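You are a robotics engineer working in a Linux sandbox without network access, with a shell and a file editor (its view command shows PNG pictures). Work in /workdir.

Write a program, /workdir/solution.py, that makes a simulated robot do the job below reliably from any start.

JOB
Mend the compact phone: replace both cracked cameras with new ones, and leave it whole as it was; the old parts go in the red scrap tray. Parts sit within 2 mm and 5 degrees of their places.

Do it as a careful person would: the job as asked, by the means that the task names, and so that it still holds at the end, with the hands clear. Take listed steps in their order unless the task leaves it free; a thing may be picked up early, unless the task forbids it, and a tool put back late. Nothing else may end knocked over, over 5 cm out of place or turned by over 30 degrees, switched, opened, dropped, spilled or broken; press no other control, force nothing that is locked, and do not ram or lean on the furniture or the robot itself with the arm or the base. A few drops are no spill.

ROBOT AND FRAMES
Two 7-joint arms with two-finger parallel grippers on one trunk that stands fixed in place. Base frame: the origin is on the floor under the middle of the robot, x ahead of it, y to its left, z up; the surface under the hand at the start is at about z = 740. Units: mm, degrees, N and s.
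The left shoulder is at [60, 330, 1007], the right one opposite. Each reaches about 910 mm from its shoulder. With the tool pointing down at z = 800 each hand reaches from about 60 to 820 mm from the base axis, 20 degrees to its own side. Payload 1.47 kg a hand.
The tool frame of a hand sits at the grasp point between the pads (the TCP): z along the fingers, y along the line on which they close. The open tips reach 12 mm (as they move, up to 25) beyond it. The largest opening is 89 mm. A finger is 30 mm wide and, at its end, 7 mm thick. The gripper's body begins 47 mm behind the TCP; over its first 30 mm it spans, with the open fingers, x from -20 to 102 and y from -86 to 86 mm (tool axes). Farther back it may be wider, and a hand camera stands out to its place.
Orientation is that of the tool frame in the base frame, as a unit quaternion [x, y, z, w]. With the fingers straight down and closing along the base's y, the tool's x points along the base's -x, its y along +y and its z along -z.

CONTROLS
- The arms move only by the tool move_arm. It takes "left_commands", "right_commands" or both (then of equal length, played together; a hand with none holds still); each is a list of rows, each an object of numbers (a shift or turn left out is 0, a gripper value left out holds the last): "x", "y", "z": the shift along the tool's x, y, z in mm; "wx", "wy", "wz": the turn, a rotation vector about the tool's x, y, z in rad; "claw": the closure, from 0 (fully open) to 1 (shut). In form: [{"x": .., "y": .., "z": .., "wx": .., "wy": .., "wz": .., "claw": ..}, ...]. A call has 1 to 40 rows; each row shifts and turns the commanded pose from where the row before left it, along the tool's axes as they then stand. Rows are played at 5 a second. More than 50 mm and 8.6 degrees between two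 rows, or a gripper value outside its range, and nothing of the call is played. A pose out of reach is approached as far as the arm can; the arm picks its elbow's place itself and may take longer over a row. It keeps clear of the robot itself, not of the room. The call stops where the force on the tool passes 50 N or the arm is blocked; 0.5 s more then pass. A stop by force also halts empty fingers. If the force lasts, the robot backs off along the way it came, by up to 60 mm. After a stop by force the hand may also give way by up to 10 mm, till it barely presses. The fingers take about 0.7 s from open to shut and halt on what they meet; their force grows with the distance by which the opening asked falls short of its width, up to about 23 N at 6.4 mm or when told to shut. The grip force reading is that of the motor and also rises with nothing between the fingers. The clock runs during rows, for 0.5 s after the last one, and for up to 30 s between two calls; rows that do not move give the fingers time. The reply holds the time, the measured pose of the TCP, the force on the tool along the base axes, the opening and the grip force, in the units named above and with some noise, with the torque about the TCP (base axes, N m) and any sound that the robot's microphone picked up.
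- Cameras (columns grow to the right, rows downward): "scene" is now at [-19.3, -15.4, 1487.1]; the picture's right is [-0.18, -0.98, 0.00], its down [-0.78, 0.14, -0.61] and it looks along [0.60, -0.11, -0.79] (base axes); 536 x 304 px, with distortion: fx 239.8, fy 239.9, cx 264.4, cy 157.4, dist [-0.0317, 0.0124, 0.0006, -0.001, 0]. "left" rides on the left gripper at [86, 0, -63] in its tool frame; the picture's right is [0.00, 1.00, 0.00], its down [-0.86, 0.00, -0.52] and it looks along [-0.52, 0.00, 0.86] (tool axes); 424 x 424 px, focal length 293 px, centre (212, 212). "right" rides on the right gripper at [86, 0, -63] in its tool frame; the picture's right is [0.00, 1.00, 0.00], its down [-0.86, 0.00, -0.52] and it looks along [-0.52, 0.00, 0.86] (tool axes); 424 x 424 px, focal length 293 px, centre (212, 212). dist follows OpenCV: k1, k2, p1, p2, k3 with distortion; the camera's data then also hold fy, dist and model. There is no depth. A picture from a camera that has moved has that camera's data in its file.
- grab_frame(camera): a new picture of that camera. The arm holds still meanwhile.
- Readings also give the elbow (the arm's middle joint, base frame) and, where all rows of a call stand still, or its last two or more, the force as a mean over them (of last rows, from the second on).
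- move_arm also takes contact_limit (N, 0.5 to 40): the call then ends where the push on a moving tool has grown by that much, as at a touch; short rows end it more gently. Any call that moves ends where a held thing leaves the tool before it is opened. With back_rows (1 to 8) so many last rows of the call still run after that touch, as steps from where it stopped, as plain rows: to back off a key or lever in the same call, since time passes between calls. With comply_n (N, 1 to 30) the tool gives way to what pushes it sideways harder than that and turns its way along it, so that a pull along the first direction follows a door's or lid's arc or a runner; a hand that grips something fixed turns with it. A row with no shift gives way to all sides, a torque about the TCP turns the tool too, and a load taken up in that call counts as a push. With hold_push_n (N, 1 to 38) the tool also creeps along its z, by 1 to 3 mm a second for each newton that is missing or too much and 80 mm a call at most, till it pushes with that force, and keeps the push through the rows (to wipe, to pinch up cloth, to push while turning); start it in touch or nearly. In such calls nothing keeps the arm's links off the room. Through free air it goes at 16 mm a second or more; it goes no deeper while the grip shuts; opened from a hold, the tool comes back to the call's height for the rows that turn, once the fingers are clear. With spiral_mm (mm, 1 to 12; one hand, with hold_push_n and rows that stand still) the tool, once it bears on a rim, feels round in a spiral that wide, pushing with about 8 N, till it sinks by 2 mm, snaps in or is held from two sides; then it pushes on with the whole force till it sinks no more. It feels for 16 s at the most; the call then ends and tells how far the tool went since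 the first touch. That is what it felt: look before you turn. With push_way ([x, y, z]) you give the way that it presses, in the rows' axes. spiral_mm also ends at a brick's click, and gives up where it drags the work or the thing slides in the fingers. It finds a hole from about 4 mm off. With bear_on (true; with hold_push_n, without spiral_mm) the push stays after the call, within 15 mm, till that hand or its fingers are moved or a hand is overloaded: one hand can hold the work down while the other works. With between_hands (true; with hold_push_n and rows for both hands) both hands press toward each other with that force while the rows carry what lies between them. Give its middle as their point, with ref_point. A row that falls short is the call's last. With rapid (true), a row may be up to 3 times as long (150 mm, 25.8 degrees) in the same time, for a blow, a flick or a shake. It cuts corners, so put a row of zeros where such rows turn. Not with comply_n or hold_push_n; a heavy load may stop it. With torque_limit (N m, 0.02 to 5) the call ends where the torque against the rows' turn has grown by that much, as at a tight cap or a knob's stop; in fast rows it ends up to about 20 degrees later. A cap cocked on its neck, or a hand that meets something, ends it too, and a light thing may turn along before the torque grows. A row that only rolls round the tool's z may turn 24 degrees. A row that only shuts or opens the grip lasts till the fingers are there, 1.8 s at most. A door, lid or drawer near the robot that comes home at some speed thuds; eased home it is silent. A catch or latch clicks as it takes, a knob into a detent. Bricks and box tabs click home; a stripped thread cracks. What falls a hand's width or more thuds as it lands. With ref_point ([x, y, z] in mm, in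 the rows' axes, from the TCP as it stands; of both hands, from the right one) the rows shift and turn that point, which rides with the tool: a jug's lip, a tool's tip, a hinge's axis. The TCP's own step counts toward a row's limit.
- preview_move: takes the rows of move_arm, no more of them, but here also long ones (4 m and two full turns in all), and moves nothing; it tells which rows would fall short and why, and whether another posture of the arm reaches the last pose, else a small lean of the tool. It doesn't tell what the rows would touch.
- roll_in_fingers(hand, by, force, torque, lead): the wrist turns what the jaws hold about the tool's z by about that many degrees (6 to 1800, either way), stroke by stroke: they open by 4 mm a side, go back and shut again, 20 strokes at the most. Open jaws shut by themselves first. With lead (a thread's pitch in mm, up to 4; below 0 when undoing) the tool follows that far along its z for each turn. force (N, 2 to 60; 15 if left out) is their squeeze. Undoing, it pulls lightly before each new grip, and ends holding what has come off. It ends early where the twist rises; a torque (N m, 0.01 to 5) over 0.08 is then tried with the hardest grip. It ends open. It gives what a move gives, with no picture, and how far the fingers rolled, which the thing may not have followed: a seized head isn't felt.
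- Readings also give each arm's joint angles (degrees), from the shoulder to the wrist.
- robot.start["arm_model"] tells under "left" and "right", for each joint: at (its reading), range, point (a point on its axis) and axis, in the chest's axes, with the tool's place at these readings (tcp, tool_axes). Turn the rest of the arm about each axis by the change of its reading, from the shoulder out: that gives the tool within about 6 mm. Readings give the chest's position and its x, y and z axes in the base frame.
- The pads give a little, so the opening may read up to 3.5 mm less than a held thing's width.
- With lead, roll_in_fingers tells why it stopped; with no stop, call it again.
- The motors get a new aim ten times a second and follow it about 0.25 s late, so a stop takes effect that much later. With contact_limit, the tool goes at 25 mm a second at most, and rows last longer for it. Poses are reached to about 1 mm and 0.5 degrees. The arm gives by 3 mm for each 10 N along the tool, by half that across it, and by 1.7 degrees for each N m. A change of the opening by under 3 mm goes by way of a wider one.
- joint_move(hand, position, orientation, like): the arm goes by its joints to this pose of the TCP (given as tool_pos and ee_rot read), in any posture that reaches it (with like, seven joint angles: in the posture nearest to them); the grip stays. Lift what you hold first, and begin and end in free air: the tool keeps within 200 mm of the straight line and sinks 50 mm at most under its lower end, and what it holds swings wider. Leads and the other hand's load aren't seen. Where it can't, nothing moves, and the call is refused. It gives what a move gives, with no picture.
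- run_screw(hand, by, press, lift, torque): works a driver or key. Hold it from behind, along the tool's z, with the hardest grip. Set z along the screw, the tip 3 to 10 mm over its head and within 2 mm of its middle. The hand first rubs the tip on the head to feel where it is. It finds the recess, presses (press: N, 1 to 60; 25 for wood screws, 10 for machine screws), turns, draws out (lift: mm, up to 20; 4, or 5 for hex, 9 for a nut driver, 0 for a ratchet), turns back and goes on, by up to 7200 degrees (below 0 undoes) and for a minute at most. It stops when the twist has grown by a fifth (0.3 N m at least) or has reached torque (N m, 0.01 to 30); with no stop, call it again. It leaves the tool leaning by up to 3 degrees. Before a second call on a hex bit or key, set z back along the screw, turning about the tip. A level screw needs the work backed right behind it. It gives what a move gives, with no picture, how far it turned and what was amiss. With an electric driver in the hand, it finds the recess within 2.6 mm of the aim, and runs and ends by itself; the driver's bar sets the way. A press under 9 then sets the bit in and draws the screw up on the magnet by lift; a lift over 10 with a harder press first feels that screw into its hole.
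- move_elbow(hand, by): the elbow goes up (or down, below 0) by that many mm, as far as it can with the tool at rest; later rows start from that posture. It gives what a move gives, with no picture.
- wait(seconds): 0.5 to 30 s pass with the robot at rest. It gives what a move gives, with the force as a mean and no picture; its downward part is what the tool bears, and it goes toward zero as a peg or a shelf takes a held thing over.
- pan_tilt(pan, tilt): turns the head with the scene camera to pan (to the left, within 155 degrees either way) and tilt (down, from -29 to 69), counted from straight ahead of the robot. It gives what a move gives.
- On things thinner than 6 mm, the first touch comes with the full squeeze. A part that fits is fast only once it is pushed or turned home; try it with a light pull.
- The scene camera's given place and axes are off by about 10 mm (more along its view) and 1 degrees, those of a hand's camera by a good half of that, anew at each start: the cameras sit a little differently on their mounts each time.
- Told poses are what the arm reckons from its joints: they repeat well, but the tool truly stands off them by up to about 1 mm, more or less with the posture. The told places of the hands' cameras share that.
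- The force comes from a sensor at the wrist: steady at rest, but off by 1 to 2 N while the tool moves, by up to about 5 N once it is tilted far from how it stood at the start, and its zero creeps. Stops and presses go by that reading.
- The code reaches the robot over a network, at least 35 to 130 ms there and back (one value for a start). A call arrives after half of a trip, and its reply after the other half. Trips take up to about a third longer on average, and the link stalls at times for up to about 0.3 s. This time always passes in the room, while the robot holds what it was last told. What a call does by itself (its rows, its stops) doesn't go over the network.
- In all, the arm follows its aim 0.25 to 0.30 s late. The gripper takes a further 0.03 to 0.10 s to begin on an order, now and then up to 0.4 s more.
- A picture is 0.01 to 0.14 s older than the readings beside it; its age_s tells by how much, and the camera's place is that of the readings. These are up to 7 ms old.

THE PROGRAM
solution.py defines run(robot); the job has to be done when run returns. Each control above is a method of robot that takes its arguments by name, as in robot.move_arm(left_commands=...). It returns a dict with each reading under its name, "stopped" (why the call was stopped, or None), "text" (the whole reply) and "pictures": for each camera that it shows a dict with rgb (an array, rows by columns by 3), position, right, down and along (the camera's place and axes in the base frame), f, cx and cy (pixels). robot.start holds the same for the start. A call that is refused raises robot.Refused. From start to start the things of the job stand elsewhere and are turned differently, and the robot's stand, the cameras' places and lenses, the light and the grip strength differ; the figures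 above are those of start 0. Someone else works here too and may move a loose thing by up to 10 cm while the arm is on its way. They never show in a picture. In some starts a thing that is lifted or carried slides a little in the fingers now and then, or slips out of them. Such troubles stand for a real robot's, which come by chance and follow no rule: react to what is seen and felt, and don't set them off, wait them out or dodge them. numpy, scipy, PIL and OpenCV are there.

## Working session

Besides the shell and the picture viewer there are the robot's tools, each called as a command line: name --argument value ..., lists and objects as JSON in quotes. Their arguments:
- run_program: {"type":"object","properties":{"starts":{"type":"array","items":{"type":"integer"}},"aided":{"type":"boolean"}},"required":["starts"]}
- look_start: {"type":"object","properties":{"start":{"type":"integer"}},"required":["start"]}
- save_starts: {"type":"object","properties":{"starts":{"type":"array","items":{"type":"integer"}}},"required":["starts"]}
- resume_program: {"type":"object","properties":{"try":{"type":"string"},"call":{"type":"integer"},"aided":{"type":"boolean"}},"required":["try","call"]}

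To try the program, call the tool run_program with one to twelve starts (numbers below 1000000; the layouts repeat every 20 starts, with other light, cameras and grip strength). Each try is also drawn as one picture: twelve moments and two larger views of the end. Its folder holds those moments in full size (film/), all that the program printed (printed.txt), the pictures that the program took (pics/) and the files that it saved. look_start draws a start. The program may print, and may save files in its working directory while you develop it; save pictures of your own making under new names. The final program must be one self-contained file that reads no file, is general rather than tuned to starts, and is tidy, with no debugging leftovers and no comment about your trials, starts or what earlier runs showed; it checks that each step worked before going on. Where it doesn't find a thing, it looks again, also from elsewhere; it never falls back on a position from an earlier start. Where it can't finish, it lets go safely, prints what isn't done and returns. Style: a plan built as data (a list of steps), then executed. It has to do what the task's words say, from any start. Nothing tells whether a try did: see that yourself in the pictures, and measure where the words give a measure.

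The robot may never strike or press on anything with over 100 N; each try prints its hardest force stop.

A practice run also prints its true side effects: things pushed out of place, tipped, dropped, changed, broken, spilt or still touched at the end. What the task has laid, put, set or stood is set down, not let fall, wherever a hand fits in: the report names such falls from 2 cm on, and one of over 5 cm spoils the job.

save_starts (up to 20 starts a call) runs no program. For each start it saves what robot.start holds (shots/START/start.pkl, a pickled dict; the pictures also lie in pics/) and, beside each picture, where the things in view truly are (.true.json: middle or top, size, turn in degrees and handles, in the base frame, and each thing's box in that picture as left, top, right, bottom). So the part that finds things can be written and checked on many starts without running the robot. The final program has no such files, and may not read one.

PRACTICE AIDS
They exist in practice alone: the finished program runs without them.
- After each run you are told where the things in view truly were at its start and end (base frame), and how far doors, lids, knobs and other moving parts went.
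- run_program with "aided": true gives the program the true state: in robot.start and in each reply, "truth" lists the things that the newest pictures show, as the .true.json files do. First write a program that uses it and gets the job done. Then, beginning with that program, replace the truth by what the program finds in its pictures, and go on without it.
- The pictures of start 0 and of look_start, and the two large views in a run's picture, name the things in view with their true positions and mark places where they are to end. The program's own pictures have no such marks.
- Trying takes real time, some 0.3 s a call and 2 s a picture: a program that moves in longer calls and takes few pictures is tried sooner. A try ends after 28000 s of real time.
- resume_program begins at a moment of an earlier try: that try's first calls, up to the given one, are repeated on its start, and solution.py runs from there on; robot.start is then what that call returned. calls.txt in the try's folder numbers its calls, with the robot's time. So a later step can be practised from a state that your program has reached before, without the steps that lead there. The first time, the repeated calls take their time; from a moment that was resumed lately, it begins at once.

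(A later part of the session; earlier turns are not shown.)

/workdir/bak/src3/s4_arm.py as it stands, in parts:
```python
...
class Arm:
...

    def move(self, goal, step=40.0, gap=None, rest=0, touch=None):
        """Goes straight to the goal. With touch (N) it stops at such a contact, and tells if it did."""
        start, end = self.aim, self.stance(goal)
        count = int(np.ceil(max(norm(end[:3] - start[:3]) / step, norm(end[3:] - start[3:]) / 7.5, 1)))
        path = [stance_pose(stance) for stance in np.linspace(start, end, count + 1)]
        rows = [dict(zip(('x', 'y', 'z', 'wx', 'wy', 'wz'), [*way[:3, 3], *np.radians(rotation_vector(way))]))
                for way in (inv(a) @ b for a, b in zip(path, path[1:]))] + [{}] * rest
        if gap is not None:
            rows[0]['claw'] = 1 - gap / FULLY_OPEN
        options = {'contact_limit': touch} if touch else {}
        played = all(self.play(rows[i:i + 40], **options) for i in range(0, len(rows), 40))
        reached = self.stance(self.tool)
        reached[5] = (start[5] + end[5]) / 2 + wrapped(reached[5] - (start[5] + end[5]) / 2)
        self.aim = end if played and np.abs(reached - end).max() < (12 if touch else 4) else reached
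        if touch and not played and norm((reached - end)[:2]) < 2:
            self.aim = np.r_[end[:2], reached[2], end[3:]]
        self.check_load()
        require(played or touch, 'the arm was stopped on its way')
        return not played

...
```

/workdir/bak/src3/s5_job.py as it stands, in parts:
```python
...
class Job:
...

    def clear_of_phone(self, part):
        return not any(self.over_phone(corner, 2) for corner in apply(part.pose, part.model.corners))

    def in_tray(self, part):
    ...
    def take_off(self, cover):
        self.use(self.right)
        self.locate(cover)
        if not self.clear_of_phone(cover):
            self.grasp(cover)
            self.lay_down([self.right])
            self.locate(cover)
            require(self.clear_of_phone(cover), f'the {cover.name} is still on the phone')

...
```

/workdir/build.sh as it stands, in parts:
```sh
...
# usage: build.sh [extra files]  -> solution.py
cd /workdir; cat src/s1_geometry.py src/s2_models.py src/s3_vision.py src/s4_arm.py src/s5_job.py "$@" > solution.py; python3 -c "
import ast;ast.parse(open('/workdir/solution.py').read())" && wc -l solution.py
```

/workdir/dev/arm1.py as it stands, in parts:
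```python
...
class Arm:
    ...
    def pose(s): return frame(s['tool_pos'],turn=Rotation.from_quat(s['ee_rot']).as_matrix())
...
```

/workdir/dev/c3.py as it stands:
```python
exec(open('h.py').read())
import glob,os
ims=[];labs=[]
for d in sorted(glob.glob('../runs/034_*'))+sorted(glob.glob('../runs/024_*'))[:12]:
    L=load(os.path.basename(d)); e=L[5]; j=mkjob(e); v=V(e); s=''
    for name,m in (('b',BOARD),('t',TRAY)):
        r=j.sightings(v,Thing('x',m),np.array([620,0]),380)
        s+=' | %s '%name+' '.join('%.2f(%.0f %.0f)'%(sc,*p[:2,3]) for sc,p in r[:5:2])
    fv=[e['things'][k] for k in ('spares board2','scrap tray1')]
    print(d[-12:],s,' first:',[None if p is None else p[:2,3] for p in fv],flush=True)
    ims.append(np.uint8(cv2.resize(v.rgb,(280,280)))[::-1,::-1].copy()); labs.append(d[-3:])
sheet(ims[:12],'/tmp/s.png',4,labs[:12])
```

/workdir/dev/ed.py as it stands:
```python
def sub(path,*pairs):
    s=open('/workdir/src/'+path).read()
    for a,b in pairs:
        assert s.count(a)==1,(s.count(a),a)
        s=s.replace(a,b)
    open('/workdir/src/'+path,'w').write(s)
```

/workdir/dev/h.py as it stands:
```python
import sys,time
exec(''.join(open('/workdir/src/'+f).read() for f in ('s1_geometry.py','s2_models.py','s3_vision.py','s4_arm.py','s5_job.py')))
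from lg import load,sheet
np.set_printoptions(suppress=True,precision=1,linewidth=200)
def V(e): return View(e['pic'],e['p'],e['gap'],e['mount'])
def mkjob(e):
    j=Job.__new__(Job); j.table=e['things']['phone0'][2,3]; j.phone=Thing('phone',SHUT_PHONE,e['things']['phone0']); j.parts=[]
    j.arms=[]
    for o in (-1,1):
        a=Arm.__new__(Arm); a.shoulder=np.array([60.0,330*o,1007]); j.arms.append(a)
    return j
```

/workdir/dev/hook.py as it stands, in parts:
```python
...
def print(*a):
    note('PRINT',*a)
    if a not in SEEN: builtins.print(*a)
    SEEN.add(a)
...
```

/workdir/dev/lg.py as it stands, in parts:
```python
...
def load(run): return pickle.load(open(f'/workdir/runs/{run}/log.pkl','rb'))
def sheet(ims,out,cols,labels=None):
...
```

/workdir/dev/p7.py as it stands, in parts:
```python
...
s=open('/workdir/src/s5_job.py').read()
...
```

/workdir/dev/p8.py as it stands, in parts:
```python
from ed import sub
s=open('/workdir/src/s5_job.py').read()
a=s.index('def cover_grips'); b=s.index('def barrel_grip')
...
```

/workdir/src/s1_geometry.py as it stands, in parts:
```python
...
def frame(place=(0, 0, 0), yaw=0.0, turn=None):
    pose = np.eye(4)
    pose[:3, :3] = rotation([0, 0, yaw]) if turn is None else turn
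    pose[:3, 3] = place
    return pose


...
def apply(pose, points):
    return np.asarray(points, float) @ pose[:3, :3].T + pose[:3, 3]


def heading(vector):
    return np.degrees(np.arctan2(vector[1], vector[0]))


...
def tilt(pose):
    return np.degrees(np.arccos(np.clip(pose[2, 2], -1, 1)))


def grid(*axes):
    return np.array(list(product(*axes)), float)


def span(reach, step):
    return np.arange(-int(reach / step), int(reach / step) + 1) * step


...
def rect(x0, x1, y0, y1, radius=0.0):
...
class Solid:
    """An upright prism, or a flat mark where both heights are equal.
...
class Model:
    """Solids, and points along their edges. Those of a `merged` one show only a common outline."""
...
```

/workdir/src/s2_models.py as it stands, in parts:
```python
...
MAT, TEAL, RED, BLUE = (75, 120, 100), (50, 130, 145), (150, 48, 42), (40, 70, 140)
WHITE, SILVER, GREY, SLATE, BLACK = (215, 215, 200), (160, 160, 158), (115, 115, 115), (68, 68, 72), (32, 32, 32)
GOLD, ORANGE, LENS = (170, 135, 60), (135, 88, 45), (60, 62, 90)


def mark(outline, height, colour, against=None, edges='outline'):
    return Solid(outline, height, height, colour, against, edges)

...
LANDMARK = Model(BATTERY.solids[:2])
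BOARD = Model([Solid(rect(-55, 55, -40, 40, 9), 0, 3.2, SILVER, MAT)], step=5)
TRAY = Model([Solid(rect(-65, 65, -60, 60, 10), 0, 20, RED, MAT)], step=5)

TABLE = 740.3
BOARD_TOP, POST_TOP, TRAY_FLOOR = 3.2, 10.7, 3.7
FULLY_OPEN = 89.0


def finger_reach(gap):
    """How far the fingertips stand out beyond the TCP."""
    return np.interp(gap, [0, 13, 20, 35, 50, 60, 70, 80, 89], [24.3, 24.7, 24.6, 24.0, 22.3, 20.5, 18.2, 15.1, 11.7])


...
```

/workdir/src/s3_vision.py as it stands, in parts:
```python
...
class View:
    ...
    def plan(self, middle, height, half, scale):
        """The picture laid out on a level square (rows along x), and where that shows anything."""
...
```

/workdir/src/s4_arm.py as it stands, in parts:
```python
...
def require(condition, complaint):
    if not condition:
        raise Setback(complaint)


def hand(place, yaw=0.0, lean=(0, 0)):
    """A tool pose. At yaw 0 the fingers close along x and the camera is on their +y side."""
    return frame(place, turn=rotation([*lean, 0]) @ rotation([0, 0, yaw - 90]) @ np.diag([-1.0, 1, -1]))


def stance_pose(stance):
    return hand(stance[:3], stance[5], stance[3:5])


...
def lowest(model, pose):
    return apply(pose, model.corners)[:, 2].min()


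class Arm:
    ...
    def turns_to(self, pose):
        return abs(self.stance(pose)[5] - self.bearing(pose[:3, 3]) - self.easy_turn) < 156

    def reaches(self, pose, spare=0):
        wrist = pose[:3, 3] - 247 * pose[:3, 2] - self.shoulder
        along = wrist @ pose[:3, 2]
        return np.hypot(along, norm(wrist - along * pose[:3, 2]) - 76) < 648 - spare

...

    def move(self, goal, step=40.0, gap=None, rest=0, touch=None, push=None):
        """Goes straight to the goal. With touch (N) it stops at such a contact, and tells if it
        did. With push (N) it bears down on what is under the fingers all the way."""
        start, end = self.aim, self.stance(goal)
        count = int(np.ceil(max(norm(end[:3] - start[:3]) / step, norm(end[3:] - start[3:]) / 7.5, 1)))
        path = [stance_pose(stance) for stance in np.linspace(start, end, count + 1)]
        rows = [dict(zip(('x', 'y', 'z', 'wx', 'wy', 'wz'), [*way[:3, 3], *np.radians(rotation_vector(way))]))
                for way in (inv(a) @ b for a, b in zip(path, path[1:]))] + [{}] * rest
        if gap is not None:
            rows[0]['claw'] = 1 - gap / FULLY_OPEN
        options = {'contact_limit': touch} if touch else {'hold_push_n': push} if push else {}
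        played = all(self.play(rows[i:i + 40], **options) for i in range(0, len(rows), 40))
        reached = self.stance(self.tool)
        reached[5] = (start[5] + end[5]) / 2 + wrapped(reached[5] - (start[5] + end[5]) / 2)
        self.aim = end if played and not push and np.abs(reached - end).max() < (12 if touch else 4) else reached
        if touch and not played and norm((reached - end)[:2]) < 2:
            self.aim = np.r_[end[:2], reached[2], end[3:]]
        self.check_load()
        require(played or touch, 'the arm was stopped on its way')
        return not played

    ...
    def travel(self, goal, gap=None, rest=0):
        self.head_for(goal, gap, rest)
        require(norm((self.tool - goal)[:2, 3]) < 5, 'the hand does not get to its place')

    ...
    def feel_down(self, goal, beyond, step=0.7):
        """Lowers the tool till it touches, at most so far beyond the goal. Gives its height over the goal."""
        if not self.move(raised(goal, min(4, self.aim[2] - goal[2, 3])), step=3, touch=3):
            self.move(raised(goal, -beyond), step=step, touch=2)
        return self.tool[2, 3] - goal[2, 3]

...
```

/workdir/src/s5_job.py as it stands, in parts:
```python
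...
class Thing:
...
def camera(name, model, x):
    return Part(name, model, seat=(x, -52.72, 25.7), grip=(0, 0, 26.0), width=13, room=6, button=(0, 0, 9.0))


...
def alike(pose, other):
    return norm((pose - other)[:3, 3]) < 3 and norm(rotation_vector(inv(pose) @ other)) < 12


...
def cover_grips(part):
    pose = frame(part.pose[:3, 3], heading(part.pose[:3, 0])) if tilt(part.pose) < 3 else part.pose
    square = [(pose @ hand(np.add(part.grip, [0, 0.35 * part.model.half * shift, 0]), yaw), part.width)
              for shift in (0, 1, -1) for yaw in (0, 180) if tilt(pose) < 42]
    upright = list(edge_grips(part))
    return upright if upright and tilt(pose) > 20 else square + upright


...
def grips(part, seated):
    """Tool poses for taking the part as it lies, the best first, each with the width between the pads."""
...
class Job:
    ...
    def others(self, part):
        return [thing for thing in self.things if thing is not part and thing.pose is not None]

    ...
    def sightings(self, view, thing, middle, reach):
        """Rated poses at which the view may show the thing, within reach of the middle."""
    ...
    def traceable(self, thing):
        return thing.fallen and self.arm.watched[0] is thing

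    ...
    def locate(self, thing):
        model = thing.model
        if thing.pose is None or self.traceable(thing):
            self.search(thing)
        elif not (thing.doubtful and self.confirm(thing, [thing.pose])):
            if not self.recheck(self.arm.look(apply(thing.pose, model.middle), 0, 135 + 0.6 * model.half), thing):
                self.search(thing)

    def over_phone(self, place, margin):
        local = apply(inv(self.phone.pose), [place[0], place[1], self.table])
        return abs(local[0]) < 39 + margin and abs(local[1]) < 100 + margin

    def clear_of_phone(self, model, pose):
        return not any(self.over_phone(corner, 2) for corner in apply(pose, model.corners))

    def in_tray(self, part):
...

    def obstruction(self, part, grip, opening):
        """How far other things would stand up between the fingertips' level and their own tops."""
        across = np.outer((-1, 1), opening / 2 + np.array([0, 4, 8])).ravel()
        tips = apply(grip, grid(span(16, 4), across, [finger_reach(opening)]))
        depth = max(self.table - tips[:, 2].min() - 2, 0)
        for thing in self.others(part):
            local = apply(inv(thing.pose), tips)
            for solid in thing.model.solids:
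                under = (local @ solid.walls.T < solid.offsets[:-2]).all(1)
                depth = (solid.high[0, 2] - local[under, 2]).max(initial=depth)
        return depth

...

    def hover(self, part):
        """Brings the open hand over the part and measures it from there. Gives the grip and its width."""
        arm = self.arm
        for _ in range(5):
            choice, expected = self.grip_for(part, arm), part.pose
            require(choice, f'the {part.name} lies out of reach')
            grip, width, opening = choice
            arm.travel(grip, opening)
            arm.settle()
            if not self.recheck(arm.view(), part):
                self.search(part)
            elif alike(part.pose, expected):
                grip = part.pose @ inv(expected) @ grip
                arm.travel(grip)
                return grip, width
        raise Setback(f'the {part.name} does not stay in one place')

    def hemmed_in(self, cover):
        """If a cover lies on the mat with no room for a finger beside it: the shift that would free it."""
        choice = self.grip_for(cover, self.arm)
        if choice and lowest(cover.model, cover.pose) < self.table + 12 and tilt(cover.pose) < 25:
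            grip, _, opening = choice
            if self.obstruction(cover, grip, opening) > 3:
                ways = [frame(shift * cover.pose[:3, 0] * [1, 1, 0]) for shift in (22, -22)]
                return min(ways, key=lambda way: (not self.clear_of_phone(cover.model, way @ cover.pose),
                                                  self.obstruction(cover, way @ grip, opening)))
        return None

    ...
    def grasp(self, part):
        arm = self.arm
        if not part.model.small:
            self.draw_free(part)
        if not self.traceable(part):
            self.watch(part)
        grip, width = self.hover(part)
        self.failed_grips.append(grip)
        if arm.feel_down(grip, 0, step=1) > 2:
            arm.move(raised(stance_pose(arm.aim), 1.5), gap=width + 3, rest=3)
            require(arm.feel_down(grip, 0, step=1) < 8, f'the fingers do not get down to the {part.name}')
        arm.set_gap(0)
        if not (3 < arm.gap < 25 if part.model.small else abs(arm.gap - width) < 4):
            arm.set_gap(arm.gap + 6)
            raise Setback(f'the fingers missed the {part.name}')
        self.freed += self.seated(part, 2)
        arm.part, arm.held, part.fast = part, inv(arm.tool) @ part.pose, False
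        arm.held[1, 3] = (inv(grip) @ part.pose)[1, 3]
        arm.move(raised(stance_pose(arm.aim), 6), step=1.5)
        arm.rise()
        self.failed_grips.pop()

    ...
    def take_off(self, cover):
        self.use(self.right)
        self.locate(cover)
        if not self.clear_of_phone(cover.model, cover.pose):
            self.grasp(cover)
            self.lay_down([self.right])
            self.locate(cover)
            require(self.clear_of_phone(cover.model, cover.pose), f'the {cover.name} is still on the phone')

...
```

```bash
cd /workdir; F='hemmed|\* back|\* ant|\* fresh|feel|PRINT|set_gap|heard|STOP|recheck'; grep -A400 'DROP back' runs/039_start33/trace.txt | grep -E "$F"| cut -c1-110 | head -38; echo ...; grep -B14 -A14 'missed the new' runs/039_start33/trace.txt | grep -v sightings | cut -c1-140 | head -42;  echo; grep -A400 'DROP back' runs/039_start41/trace.txt | grep -E "$F"| cut -c1-110 | head -40; grep -A6 'DROP ant' runs/039_start31/trace.txt | grep '\*'
```

```text
   63   PRINT DROP back cover (-25, -60, 42) T(555.1 -114.5 829.9 y90.1 t179.7)
   63 PRINT take off the back cover: the back cover slipped out of the fingers
   65      * antenna cover (580.0, -91.0, 770.0) -90.0 0
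   65      * back cover (544.0, -102.0, 763.0) -76.0 32
   70   hemmed_in -> None
   78   recheck -> back cover v18 True 0.88 T(546.8 -101.1 759.3 y15.1 t31.8)
   81   feel_down -> 14.97 xy [0.1 0.1] F [-0.2, -0.2, 0.4] gap 72.0
   84   feel_down -> 10.07 xy [ 0.2 -0. ] F [0.2, -0.2, 0.8] gap 62.8
   84 PRINT take off the back cover: the fingers do not get down to the back cover
   88      * fresh camera (502.0, -143.0, 755.0) -57.0 0
   88      * back cover (544.0, -101.0, 763.0) -76.0 32
   92   hemmed_in -> None
  104   recheck -> back cover v22 True 0.78 T(546.6 -100.6 759.1 y15.0 t32.0)
  107   feel_down -> 15.46 xy [0.3 0.9] F [-0.1, -0.8, 1.4] gap 72.0
  110   feel_down -> 10.36 xy [0.4 0.4] F [0.1, -0.2, 0.1] gap 62.8
  110 PRINT take off the back cover: the fingers do not get down to the back cover
  117      * fresh camera (462.0, -170.0, 755.0) -58.0 0
  121   hemmed_in -> None
  130   recheck -> back cover v26 True 0.89 T(546.7 -100.6 759.9 y15.1 t32.6)
  135   feel_down -> 3.24 xy [-0.   0.2] F [-0.1, 0.0, 0.3] gap 72.0
  138   feel_down -> 4.04 xy [-0.3  0.1] F [-0.1, -0.1, -0.1] gap 62.8
  139   ~ STOP stopped in row 1 (right hand): the force on the tool passed its limit at 50 N (the readings are
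  139   set_gap -> 9.6 F [-0.1, 0.0, -0.2]
  140   set_gap -> 15.2 F [0.0, -0.1, -0.2]
  140 PRINT take off the back cover: the fingers missed the back cover
  143      * fresh camera (470.0, -170.0, 751.0) -61.0 42
  143      * fresh camera (500.0, -146.0, 755.0) -57.0 0
  143      * back cover (544.0, -101.0, 763.0) -77.0 33
  148   hemmed_in -> None
  157   recheck -> back cover v30 True 0.92 T(546.7 -101.1 759.3 y14.6 t32.8)
  161   feel_down -> 3.70 xy [0.1 0. ] F [0.0, -0.1, 0.7] gap 71.6
  165   feel_down -> 3.00 xy [-0.1 -0.4] F [0.2, 0.0, 0.2] gap 62.8
  166   set_gap -> 60.0 F [0.1, 0.2, 0.0]
  175   feel_down -> 0.73 xy [ 0.  -0.4] F [-0.1, -0.2, -0.2] gap 60.0
  176   set_gap -> 72.0 F [0.0, 0.0, -0.2]
  179     * fresh camera (500.0, -145.0, 755.0) -57.0 0
  179     * back cover (474.0, -9.0, 745.0) -90.0 0
  179  recheck -> back cover v31 True 0.94 T(474.1 -8.1 740.0 y-0.2 t0.0)
...
  360  inspect -> new camera at [ 464.1 -174.4  751.5]: [0.57 T(474.0 -173.0 748.2 y47.0 t0.0)]
  360  confirm -> new camera False -1.00 T(464.1 -174.4 751.5 y32.3 t0.0)
  364  recheck -> new camera v66 False 0.40 T(464.1 -174.4 751.5 y32.3 t0.0)
  364  search new camera
  371   inspect -> new camera at [ 474.  -174.7  744. ]: [0.62 T(474.0 -172.8 748.2 y44.7 t0.0)]
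  371   confirm -> new camera True -1.00 T(474.0 -172.8 748.2 y44.7 t0.0)
  371  grasp new camera
  377   recheck -> new camera v71 True -1.00 T(474.0 -173.0 748.2 y47.9 t0.0)
  382   feel_down -> 1.92 xy [-0.3 -0. ] F [-0.2, -0.1, -0.3] gap 27.6
  384   set_gap -> 0.0 F [-0.3, -0.1, 2.1]
  385   set_gap -> 6.0 F [-1.6, 0.0, 3.4]
  385 PRINT fit the second new camera: the fingers missed the new camera
  386 fit_in new camera
  388     * fresh camera (472.0, -172.0, 748.0) -35.0 0
  391  inspect -> new camera at [ 474.  -173.   748.2]: [0.85 T(476.0 -175.2 744.1 y54.0 t0.0)]
  391  confirm -> new camera True -1.00 T(476.0 -175.2 744.1 y54.0 t0.0)
  391  grasp new camera
  397      * fresh camera (498.0, -162.0, 748.0) -30.0 0
  397   recheck -> new camera v75 False 0.26 T(476.0 -175.2 744.1 y54.0 t0.0)
  397   search new camera
  406    inspect -> new camera at [ 502.8 -165.4  742.9]: [0.84 T(502.7 -164.8 744.4 y59.4 t0.0)]
  406    confirm -> new camera True -1.00 T(502.7 -164.8 744.4 y59.4 t0.0)
  409   recheck -> new camera v79 True 0.90 T(502.9 -164.7 744.4 y60.2 t0.0)
  413   feel_down -> 5.91 xy [0.1 0.1] F [-0.2, 0.0, -0.3] gap 27.6
  416   feel_down -> 6.21 xy [ 0.4 -0. ] F [-0.2, 0.1, -0.3] gap 15.6
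  418   set_gap -> 0.0 F [-3.0, 0.1, 6.2]
  419   set_gap -> 6.0 F [-1.4, 0.6, 3.6]
  419 PRINT fit the second new camera: the fingers missed the new camera
  421 fit_in new camera
  424     * fresh camera (498.0, -163.0, 748.0) -26.0 0
  424     * spares board (482.0, -165.0, 745.0) -56.0 0
  427  inspect -> new camera at [ 502.9 -164.7  744.4]: [0.84 T(502.7 -165.1 744.4 y64.0 t0.0)]
  427  confirm -> new camera True -1.00 T(502.7 -165.1 744.4 y64.0 t0.0)
  427  grasp new camera
  433   recheck -> new camera v83 True 0.88 T(502.9 -165.5 744.4 y64.2 t0.0)
  437   feel_down -> 5.94 xy [0.4 0.6] F [-1.4, 0.2, 1.3] gap 28.4
  440   feel_down -> 6.24 xy [0.7 0. ] F [-0.1, 0.2, -0.3] gap 16.4
  441   set_gap -> 0.0 F [-5.3, 0.4, 11.2]
  443   set_gap -> 6.0 F [-0.3, 0.0, 1.1]
  443 PRINT fit the second new camera: the fingers missed the new camera
  444 fit_in new camera
  447     * fresh camera (498.0, -163.0, 748.0) -24.0 0

   64   PRINT DROP back cover (-52, -30, 42) T(577.6 -135.4 830.8 y89.8 t179.8)
   64 PRINT take off the back cover: the back cover slipped out of the fingers
   66      * antenna cover (630.0, -141.0, 770.0) -90.0 0
   66      * back cover (565.0, -132.0, 750.0) -90.0 10
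   70   hemmed_in -> T(-21.7 0.2 -0.0 y0.0 t0.0)
   83   feel_down -> 0.24 xy [0.4 0. ] F [-0.5, 0.2, 0.4] gap 0.0
   92   hemmed_in -> T(-21.6 0.2 -0.0 y0.0 t0.0)
  102   feel_down -> 0.19 xy [0.6 0.4] F [-0.1, 0.2, 0.3] gap 0.0
  108      * back cover (564.0, -131.0, 750.0) -90.0 10
  110   hemmed_in -> T(-21.6 0.2 -0.0 y0.0 t0.0)
  120   feel_down -> 0.09 xy [0.  0.2] F [-0.3, 0.4, 0.1] gap 0.0
  126      * back cover (564.0, -131.0, 750.0) -89.0 10
  136   recheck -> back cover v25 True 0.93 T(564.7 -132.2 744.8 y0.4 t10.2)
  140   feel_down -> 13.31 xy [ 0.6 -0.4] F [-0.3, 0.2, 1.2] gap 75.1
  143   feel_down -> 5.71 xy [-1.  -0.4] F [-2.1, 0.0, 0.6] gap 62.8
  145   set_gap -> 0.0 F [-1.6, 0.6, 6.5]
  146   set_gap -> 6.0 F [-1.0, 0.1, 1.1]
  146 PRINT take off the back cover: the fingers missed the back cover
  149     * back cover (567.0, -131.0, 750.0) -90.0 10
  152   hemmed_in -> T(-21.6 -0.1 -0.0 y0.0 t0.0)
  162   feel_down -> 0.49 xy [0.4 0.2] F [-0.1, 0.3, 0.3] gap 0.0
  168      * back cover (566.0, -131.0, 750.0) -90.0 10
  170   hemmed_in -> T(-21.6 -0.2 -0.0 y0.0 t0.0)
  180   feel_down -> 0.60 xy [ 0.8 -0. ] F [-0.1, 0.4, 0.3] gap 0.0
  186      * back cover (565.0, -131.0, 750.0) -90.0 10
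  188   hemmed_in -> T(-21.6 -0.1 -0.0 y0.0 t0.0)
  198   feel_down -> 0.38 xy [1.  0.2] F [-0.2, 0.5, 0.4] gap 0.0
  218   recheck -> back cover v35 True 0.86 T(565.5 -131.0 745.3 y0.3 t10.5)
  222   feel_down -> 13.32 xy [ 0.2 -0.4] F [-0.8, 0.0, 0.6] gap 74.8
  224   feel_down -> 12.52 xy [-0.4 -0.2] F [0.0, 0.4, -0.3] gap 62.8
  224 PRINT take off the back cover: the fingers do not get down to the back cover
  234   hemmed_in -> T(-21.6 -0.1 -0.0 y0.0 t0.0)
  244   feel_down -> 0.21 xy [0.1 0.6] F [-0.4, 0.4, 0.2] gap 0.0
  253   hemmed_in -> T(-21.6 -0.1 -0.0 y0.0 t0.0)
  262   feel_down -> 0.31 xy [-0.1  0.4] F [-0.4, 0.4, 0.3] gap 0.0
  268      * back cover (563.0, -131.0, 750.0) -90.0 10
  271   hemmed_in -> T(-21.6 -0.0 -0.0 y0.0 t0.0)
  281   feel_down -> 0.26 xy [ 0.9 -0. ] F [-0.2, 0.4, 0.4] gap 0.0
  298   recheck -> back cover v45 True 0.82 T(563.3 -131.8 744.9 y-0.1 t10.4)
  302   feel_down -> 9.38 xy [ 0.2 -0.1] F [-1.3, 0.3, 1.2] gap 74.8
  101      * antenna cover (563.0, -83.0, 749.0) -90.0 163
```

```bash
cd /workdir/dev; for r in 024_start105 024_start111; do grep -B3 -A8 ' search ' ../runs/$r/trace.txt | grep -v sightings | tail -12 | cut -c1-130; echo; done; cat > c8.py <<'E'
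exec(open('h.py').read())
L=load('039_start33'); ims=[]
for n in (77,78,80,81):
    e=L[n]; v=V(e); j=mkjob(e)
    r=j.sightings(v,Thing('b',BOARD),np.array([482,-162]),60); T=r[0][1]; print(n,r[0][0],T[:3,3],heading(T[:3,0]))
    v.camera=inv(T)@v.camera; v.eye=v.camera[:3,3]
    im,_=v.plan((0,0),10.7,50,5); im=np.uint8(np.clip(im*1.2,0,255)).copy()
    for k in range(-50,51,5): cv2.line(im,(250+5*k,0),(250+5*k,8 if k%25 else 500),(255,0,255)); cv2.line(im,(0,250+5*k),(8 if k%25 else 500,250+5*k),(255,0,255))
    ims.append(im[:500,:500])
sheet(ims,'/tmp/s.png',2,['a']*4)
E
python3 c8.py
```

```text
   51  grasp back cover
   53   recheck -> back cover v13 True 0.87 T(679.8 -50.2 765.6 y-0.0 t0.1) seat [ 0.  -0.1  0.1] y-0.0 mis 0.13
   58   feel_down -> -0.28 xy [-0.6  0.3] F [0.1, 0.1, 0.2] gap 71.6
--
   98 scrap cracked camera
   99  ~ right hand out of reach, approached as far as the arm can: row 1 (row 1: joint 1 at its end (1 is at the shoulder); short
   99  recheck -> scrap tray v18 False 0.48 T(735.6 181.7 739.5 y-0.4 t0.0)
   99  search scrap tray
  100   ~ right hand out of reach, approached as far as the arm can: row 1 (row 1: joint 1 at its end (1 is at the shoulder); shor
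  102   ~ right hand out of reach, approached as far as the arm can: row 1 (row 1: joint 1 at its end (1 is at the shoulder); shor
  103   ~ right hand out of reach, approached as far as the arm can: row 1 (row 1: joint 1 at its end (1 is at the shoulder); shor
  105   ~ right hand out of reach, approached as far as the arm can: row 2 (row 2: joint 1 at its end (1 is at the shoulder); shor

   48  grasp back cover
   50   recheck -> back cover v13 True 0.88 T(630.0 -50.3 765.8 y-0.0 t0.1) seat [-0.3 -0.  -0. ] y-0.0 mis 0.33
   54   feel_down -> -0.14 xy [ 0.2 -0.3] F [0.0, -0.1, 0.3] gap 71.6
--
  255 PRINT fit the back cover: the fingers missed the back cover
  256 fit_in back cover
  257  recheck -> back cover v45 False 0.01 T(528.4 -62.1 739.6 y-0.1 t0.1)
  257  search back cover
  277   confirm -> back cover True 0.93 T(492.6 28.6 739.9 y-9.6 t0.0)
  277  grasp back cover
  280   recheck -> back cover v51 True 0.93 T(492.4 28.7 739.9 y-9.6 t0.0)
  286   feel_down -> -0.40 xy [-0.4 -0.4] F [0.5, -0.4, -0.1] gap 74.8

77 0.9520267299647369 [ 482.7 -163.8  742.3] -146.22912552547373
78 0.5205476680701909 [ 482.  -164.5  739.6] -148.99014561995924
80 0.9504487328199455 [ 482.  -164.6  742. ] 33.73356003279323
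81 0.8789244256417326 [ 482.1 -164.9  742.4] -146.2336732161909
```

View /tmp/s.png

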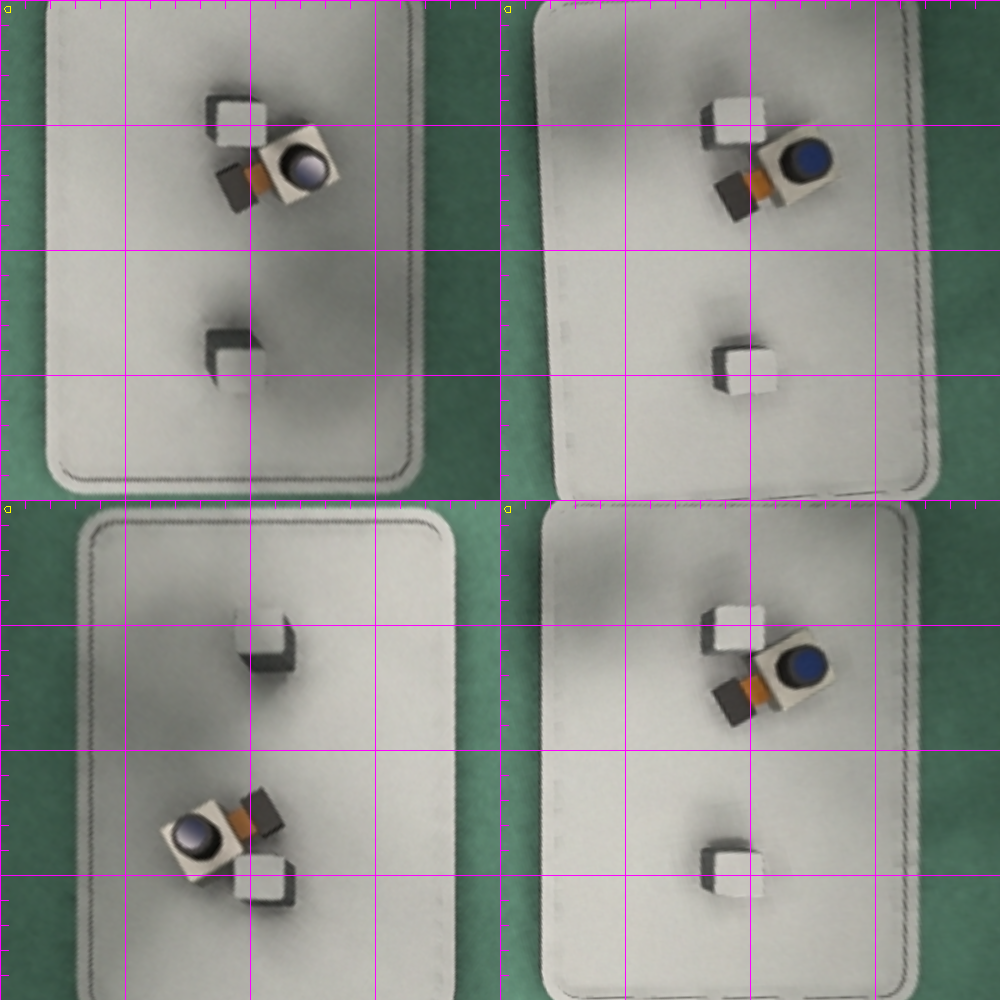

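```bash
cd /workdir/dev; cat > p9.py <<'E'
from ed import sub
s=open('/workdir/src/s5_job.py').read()
a=s.index('    def hemmed_in'); b=s.index('        if not self.traceable(part):\n            self.watch')
c=s.index('    def obstruction'); d=s.index('    def hover')
sub('s5_job.py',
(s[a:b],'''    def push_free(self, cover):
        """Pushes a long cover lengthwise if it lies so close to the phone that the fingers find no room."""
        arm, choice = self.arm, self.grip_for(cover, self.arm)
        if choice and lowest(cover.model, cover.pose) < self.table + 12 and self.obstruction(cover, *choice) > 3:
            way = cover.pose[:3, 1] * [1, 1, 0]
            way *= np.copysign(1 / norm(way), way @ (cover.pose - self.phone.pose)[:3, 3])
            behind = hand(cover.pose[:3, 3] - 86 * way + [0, 0, finger_reach(0) + 2], heading(way))
            if arm.reaches(behind):
                arm.travel(behind, gap=0, rest=2)
                arm.feel_down(behind, 0, step=1.2)
                arm.move(frame(46 * way) @ stance_pose(arm.aim), step=4, touch=10)
                cover.pose, cover.doubtful, cover.fallen = frame(35 * way) @ cover.pose, True, False
                self.locate(cover)

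    def beside_post(self, part):
        return (self.board.pose is not None and norm((part.pose - self.board.pose)[:2, 3]) < 60
                and lowest(part.model, part.pose) < self.table + POST_TOP - 2)

    def grasp(self, part):
        arm = self.arm
        if part is self.back:
            self.push_free(part)
        elif self.beside_post(part):
            self.locate(self.board)
'''),
(s[c:d],'''    def obstruction(self, part, grip, width, opening):
        """How far other things stand up over the level of the fingertips, in the space that these need."""
        across = np.outer((-1, 1), np.linspace(width / 2 + 1, opening / 2 + 8, 5)).ravel()
        tips = apply(grip, grid(span(16, 4), across, [finger_reach(opening)]))
        depth = max(self.table - tips[:, 2].min() - 2, 0)
        for thing in self.others(part):
            local = apply(inv(thing.pose), tips)
            for solid in thing.model.solids:
                under = (local @ solid.walls.T < solid.offsets[:-2]).all(1)
                depth = (solid.high[0, 2] - local[under, 2]).max(initial=depth)
        return depth

    def grip_for(self, part, arm):
        """The best tool pose for that arm to take the part, with the width and opening; or None."""
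        seated = self.seated(part, 2)
        rooms = [part.room] if self.over_phone(part.pose[:3, 3], 0) else [15, part.room]
        choices = [(grip, width, width + room) for grip, width in grips(part, seated) for room in rooms
                   if arm.turns_to(grip) and arm.reaches(grip)]

        def drawbacks(choice):
            return sum(alike(choice[0], failed) for failed in self.failed_grips), self.obstruction(part, *choice) // 1

        return min(choices[:1] if seated else choices, key=drawbacks, default=None)

'''),
('''    square = [(pose @ hand(np.add(part.grip, [0, 0.35 * part.model.half * shift, 0]), yaw), part.width)
              for shift in (0, 1, -1) for yaw in (0, 180) if tilt(pose) < 42]
''','''    along = [part.grip[1], *np.outer((0.35, 0.6, 0.78), (1, -1)).ravel() * part.model.half]
    square = [(pose @ hand([0, y, part.grip[2]], yaw), part.width) for y in along for yaw in (0, 180) if tilt(pose) < 42]
'''),
('''    def clear_of_phone(self, model, pose):
        return not any(self.over_phone(corner, 2) for corner in apply(pose, model.corners))
''','''    def clear_of_phone(self, part):
        return not any(self.over_phone(corner, 2) for corner in apply(part.pose, part.model.corners))
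'''),
('if not self.clear_of_phone(cover.model, cover.pose):','if not self.clear_of_phone(cover):'),
('require(self.clear_of_phone(cover.model, cover.pose), ','require(self.clear_of_phone(cover), '))
sub('s4_arm.py',
('''    def move(self, goal, step=40.0, gap=None, rest=0, touch=None, push=None):
        """Goes straight to the goal. With touch (N) it stops at such a contact, and tells if it
        did. With push (N) it bears down on what is under the fingers all the way."""
''','''    def move(self, goal, step=40.0, gap=None, rest=0, touch=None):
        """Goes straight to the goal. With touch (N) it stops at such a contact, and tells if it did."""
'''),
('''        options = {'contact_limit': touch} if touch else {'hold_push_n': push} if push else {}
''','''        options = {'contact_limit': touch} if touch else {}
'''),
('played and not push and','played and'))
sub('s2_models.py',
('''BOARD = Model([Solid(rect(-55, 55, -40, 40, 9), 0, 3.2, SILVER, MAT)], step=5)
''','''BOARD = Model([Solid(rect(-55, 55, -40, 40, 9), 0, BOARD_TOP, SILVER, MAT)]
              + [Solid(rect(x - 5, x + 5, -5, 5), BOARD_TOP, POST_TOP, SILVER, edges=None) for x in (-25, 25)], step=5)
'''),
('''
TABLE = 740.3
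BOARD_TOP, POST_TOP, TRAY_FLOOR = 3.2, 10.7, 3.7
FULLY_OPEN = 89.0
''',''),
('''GOLD, ORANGE, LENS = (170, 135, 60), (135, 88, 45), (60, 62, 90)
''','''GOLD, ORANGE, LENS = (170, 135, 60), (135, 88, 45), (60, 62, 90)
TABLE = 740.3  # until it is measured
BOARD_TOP, POST_TOP, TRAY_FLOOR = 3.2, 10.7, 3.7
FULLY_OPEN = 89.0
'''))
E
python3 p9.py; sed -i "s/^traced(Job,'hemmed_in'.*/traced(Job,'push_free',lambda s,r,c:'',False)/" hook.py; python3 c3.py | cut -c1-60 | head -12; cd ..; ./build.sh dev/hook.py dev/x5.py
```

```text
034_start200  | b 0.94(552 -308) 0.94(552 -308) 0.94(552 -30
034_start201  | b 0.94(642 -355) 0.94(642 -355) 0.94(642 -35
034_start202  | b 0.94(547 -249) 0.94(547 -249) 0.93(547 -24
034_start203  | b 0.94(552 -88) 0.94(552 -88) 0.94(552 -88) 
034_start204  | b 0.98(618 -301) 0.98(618 -301) 0.98(618 -30
034_start205  | b 0.94(552 -234) 0.94(552 -234) 0.94(552 -23
034_start206  | b 0.94(545 -145) 0.94(545 -145) 0.94(545 -14
034_start207  | b 0.98(654 -344) 0.98(654 -344) 0.98(654 -34
034_start208  | b 0.98(676 -249) 0.98(676 -248) 0.98(676 -24
034_start209  | b 0.97(540 -271) 0.97(540 -271) 0.97(540 -27
034_start210  | b 0.95(600 -150) 0.95(600 -150) 0.95(600 -15
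034_start211  | b 0.94(571 -304) 0.94(571 -304) 0.94(571 -30
1439 solution.py
```

run_program --starts '[33,41,29,61,53]' --aided true

```text
start 33: the program ran to its end; ended at 437 s after 343 calls; force stops 0; side effects: none; picture: runs/040_start33/film.png
truly, at the start (base frame, mm): fresh camera middle [461.0, -170.0, 755.0], turned -57.0 degrees; fresh camera middle [503.0, -143.0, 755.0], turned -57.0 degrees; back cover middle [580.0, -50.0, 771.0], turned -90.0 degrees; cracked camera middle [567.0, -97.0, 771.0], turned -90.0 degrees; cracked camera middle [593.0, -97.0, 771.0], turned -90.0 degrees; mend scrap top [630.0, 185.0, 744.0], turned -90.0 degrees; red scrap tray middle [630.0, 185.0, 750.0], turned -90.0 degrees; spares board middle [485.0, -161.0, 745.0], turned -57.0 degrees; screen window middle [570.0, 428.0, 752.0], turned -90.0 degrees; front cover middle [488.0, 460.0, 749.0], turned -90.0 degrees; call keypad middle [645.0, 418.0, 754.0], turned -90.0 degrees
truly, at the end (base frame, mm): back cover middle [580.0, -50.0, 771.0], turned -90.0 degrees; cracked camera middle [603.0, 165.0, 748.0], turned -138.0 degrees; cracked camera middle [603.0, 200.0, 748.0], turned -135.0 degrees; mend scrap top [630.0, 185.0, 744.0], turned -90.0 degrees; front cover middle [488.0, 460.0, 749.0], turned -90.0 degrees; screen window middle [570.0, 428.0, 752.0], turned -90.0 degrees; number keypad middle [570.0, 496.0, 754.0], turned -90.0 degrees; fascia parts board middle [560.0, 460.0, 745.0], turned -90.0 degrees; back shell middle [475.0, 665.0, 745.0], turned -90.0 degrees; call keypad middle [645.0, 418.0, 754.0], turned -90.0 degrees; small screen middle [645.0, 488.0, 753.0], turned -90.0 degrees; spares board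 middle [485.0, -161.0, 745.0], turned -57.0 degrees
DROP back cover (-25, -60, 42)
take off the back cover: the back cover slipped out of the fingers
DROP antenna cover (-44, -20, 40)
take off the antenna cover: the antenna cover slipped out of the fingers
fit the back cover: the back cover has not snapped in
The phone is mended.
cpu 35 clock   436  pics 83

start 41: the program ran to its end; ended at 388 s after 303 calls; force stops 0; side effects: none; picture: runs/040_start41/film.png
truly, at the start (base frame, mm): fresh camera middle [618.0, -360.0, 755.0], turned -57.0 degrees; fresh camera middle [660.0, -333.0, 755.0], turned -57.0 degrees; back cover middle [630.0, -100.0, 771.0], turned -90.0 degrees; mend scrap top [680.0, 135.0, 744.0], turned -90.0 degrees
truly, at the end (base frame, mm): back cover middle [630.0, -100.0, 771.0], turned -90.0 degrees; mend scrap top [680.0, 135.0, 744.0], turned -90.0 degrees; front cover middle [538.0, 410.0, 749.0], turned -90.0 degrees; back shell middle [525.0, 615.0, 745.0], turned -90.0 degrees; number keypad middle [620.0, 446.0, 754.0], turned -90.0 degrees; screen window middle [620.0, 378.0, 752.0], turned -90.0 degrees; fascia parts board middle [610.0, 410.0, 745.0], turned -90.0 degrees; spares board middle [641.0, -350.0, 745.0], turned -57.0 degrees
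DROP back cover (-52, -30, 42)
take off the back cover: the back cover slipped out of the fingers
DROP antenna cover (-10, -75, 40)
take off the antenna cover: the antenna cover slipped out of the fingers
The phone is mended.
cpu 32 clock   388  pics 74

start 29: the program ran to its end; ended at 342 s after 271 calls; force stops 1, the hardest at 50 N; side effects: none; picture: runs/040_start29/film.png
truly, at the start (base frame, mm): fresh camera middle [518.0, -273.0, 755.0], turned -59.0 degrees; fresh camera middle [561.0, -248.0, 755.0], turned -59.0 degrees; back cover middle [680.0, -50.0, 771.0], turned -90.0 degrees; mend scrap top [730.0, 185.0, 744.0], turned -90.0 degrees; spares board middle [541.0, -265.0, 745.0], turned -59.0 degrees
truly, at the end (base frame, mm): fresh camera middle [693.0, -97.0, 771.0], turned -90.0 degrees; back cover middle [680.0, -50.0, 771.0], turned -90.0 degrees; mend scrap top [727.0, 189.0, 744.0], turned -91.0 degrees; front cover middle [588.0, 460.0, 749.0], turned -90.0 degrees; spares board middle [541.0, -265.0, 745.0], turned -59.0 degrees
take off the back cover: the arm was stopped on its way
The phone is mended.
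cpu 20 clock   342  pics 66

start 61: the program ran to its end; ended at 414 s after 312 calls; force stops 0; side effects: none; picture: runs/040_start61/film.png
truly, at the start (base frame, mm): fresh camera middle [618.0, -360.0, 755.0], turned -57.0 degrees; fresh camera middle [660.0, -333.0, 755.0], turned -57.0 degrees; back cover middle [630.0, -100.0, 771.0], turned -90.0 degrees; mend scrap top [680.0, 135.0, 744.0], turned -90.0 degrees; spares board middle [641.0, -350.0, 745.0], turned -57.0 degrees
truly, at the end (base frame, mm): back cover middle [630.0, -100.0, 771.0], turned -90.0 degrees; mend scrap top [680.0, 135.0, 744.0], turned -90.0 degrees; front cover middle [538.0, 410.0, 749.0], turned -90.0 degrees; back shell middle [525.0, 615.0, 745.0], turned -90.0 degrees; number keypad middle [620.0, 446.0, 754.0], turned -90.0 degrees; screen window middle [620.0, 378.0, 752.0], turned -90.0 degrees; fascia parts board middle [610.0, 410.0, 745.0], turned -90.0 degrees; spares board middle [641.0, -350.0, 745.0], turned -57.0 degrees
DROP back cover (-52, -30, 42)
take off the back cover: the back cover slipped out of the fingers
DROP antenna cover (-10, -75, 40)
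take off the antenna cover: the antenna cover slipped out of the fingers
The phone is mended.
cpu 35 clock   414  pics 76

start 53: the program ran to its end; ended at 427 s after 318 calls; force stops 0; side effects: none; picture: runs/040_start53/film.png
truly, at the start (base frame, mm): fresh camera middle [461.0, -170.0, 755.0], turned -57.0 degrees; fresh camera middle [503.0, -143.0, 755.0], turned -57.0 degrees; back cover middle [580.0, -50.0, 771.0], turned -90.0 degrees; cracked camera middle [567.0, -97.0, 771.0], turned -90.0 degrees; mend scrap top [630.0, 185.0, 744.0], turned -90.0 degrees; spares board middle [485.0, -161.0, 745.0], turned -57.0 degrees; red scrap tray middle [630.0, 185.0, 750.0], turned -90.0 degrees; screen window middle [570.0, 428.0, 752.0], turned -90.0 degrees; front cover middle [488.0, 460.0, 749.0], turned -90.0 degrees; compact phone leaflet middle [823.0, -181.0, 873.0], turned -83.0 degrees
truly, at the end (base frame, mm): fresh camera middle [593.0, -97.0, 771.0], turned -90.0 degrees; back cover middle [580.0, -50.0, 771.0], turned -90.0 degrees; cracked camera middle [661.0, 184.0, 748.0], turned 159.0 degrees; mend scrap top [630.0, 185.0, 744.0], turned -90.0 degrees; front cover middle [488.0, 460.0, 749.0], turned -90.0 degrees; screen window middle [570.0, 428.0, 752.0], turned -90.0 degrees; number keypad middle [570.0, 496.0, 754.0], turned -90.0 degrees; fascia parts board middle [560.0, 460.0, 745.0], turned -90.0 degrees; back shell middle [475.0, 665.0, 745.0], turned -90.0 degrees; call keypad middle [645.0, 418.0, 754.0], turned -90.0 degrees; spares board middle [485.0, -161.0, 745.0], turned -57.0 degrees; small screen middle [645.0, 488.0, 753.0], turned -90.0 degrees
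DROP back cover (-25, -60, 42)
take off the back cover: the back cover slipped out of the fingers
DROP antenna cover (-44, -20, 40)
take off the antenna cover: the antenna cover slipped out of the fingers
The phone is mended.
cpu 37 clock   427  pics 79
```

```bash
cd /workdir; ls; wc -l src/*.py; cat build.sh; ls runs | tail -20
```

```text
bak
build.sh
dev
pics
runs
shots
solution.py
src
start0
  164 src/s1_geometry.py
   73 src/s2_models.py
  236 src/s3_vision.py
  198 src/s4_arm.py
  654 src/s5_job.py
 1325 total
#!/bin/bash
# usage: build.sh [extra files]  -> solution.py
cd /workdir; cat src/s1_geometry.py src/s2_models.py src/s3_vision.py src/s4_arm.py src/s5_job.py "$@" > solution.py; python3 -c "
import ast;ast.parse(open('/workdir/solution.py').read())" && wc -l solution.py
036_start13
037_start1
037_start11
037_start12
037_start9
038_start1
038_start12
038_start21
038_start32
039_start21
039_start31
039_start32
039_start33
039_start41
039_start52
040_start29
040_start33
040_start41
040_start53
040_start61
```

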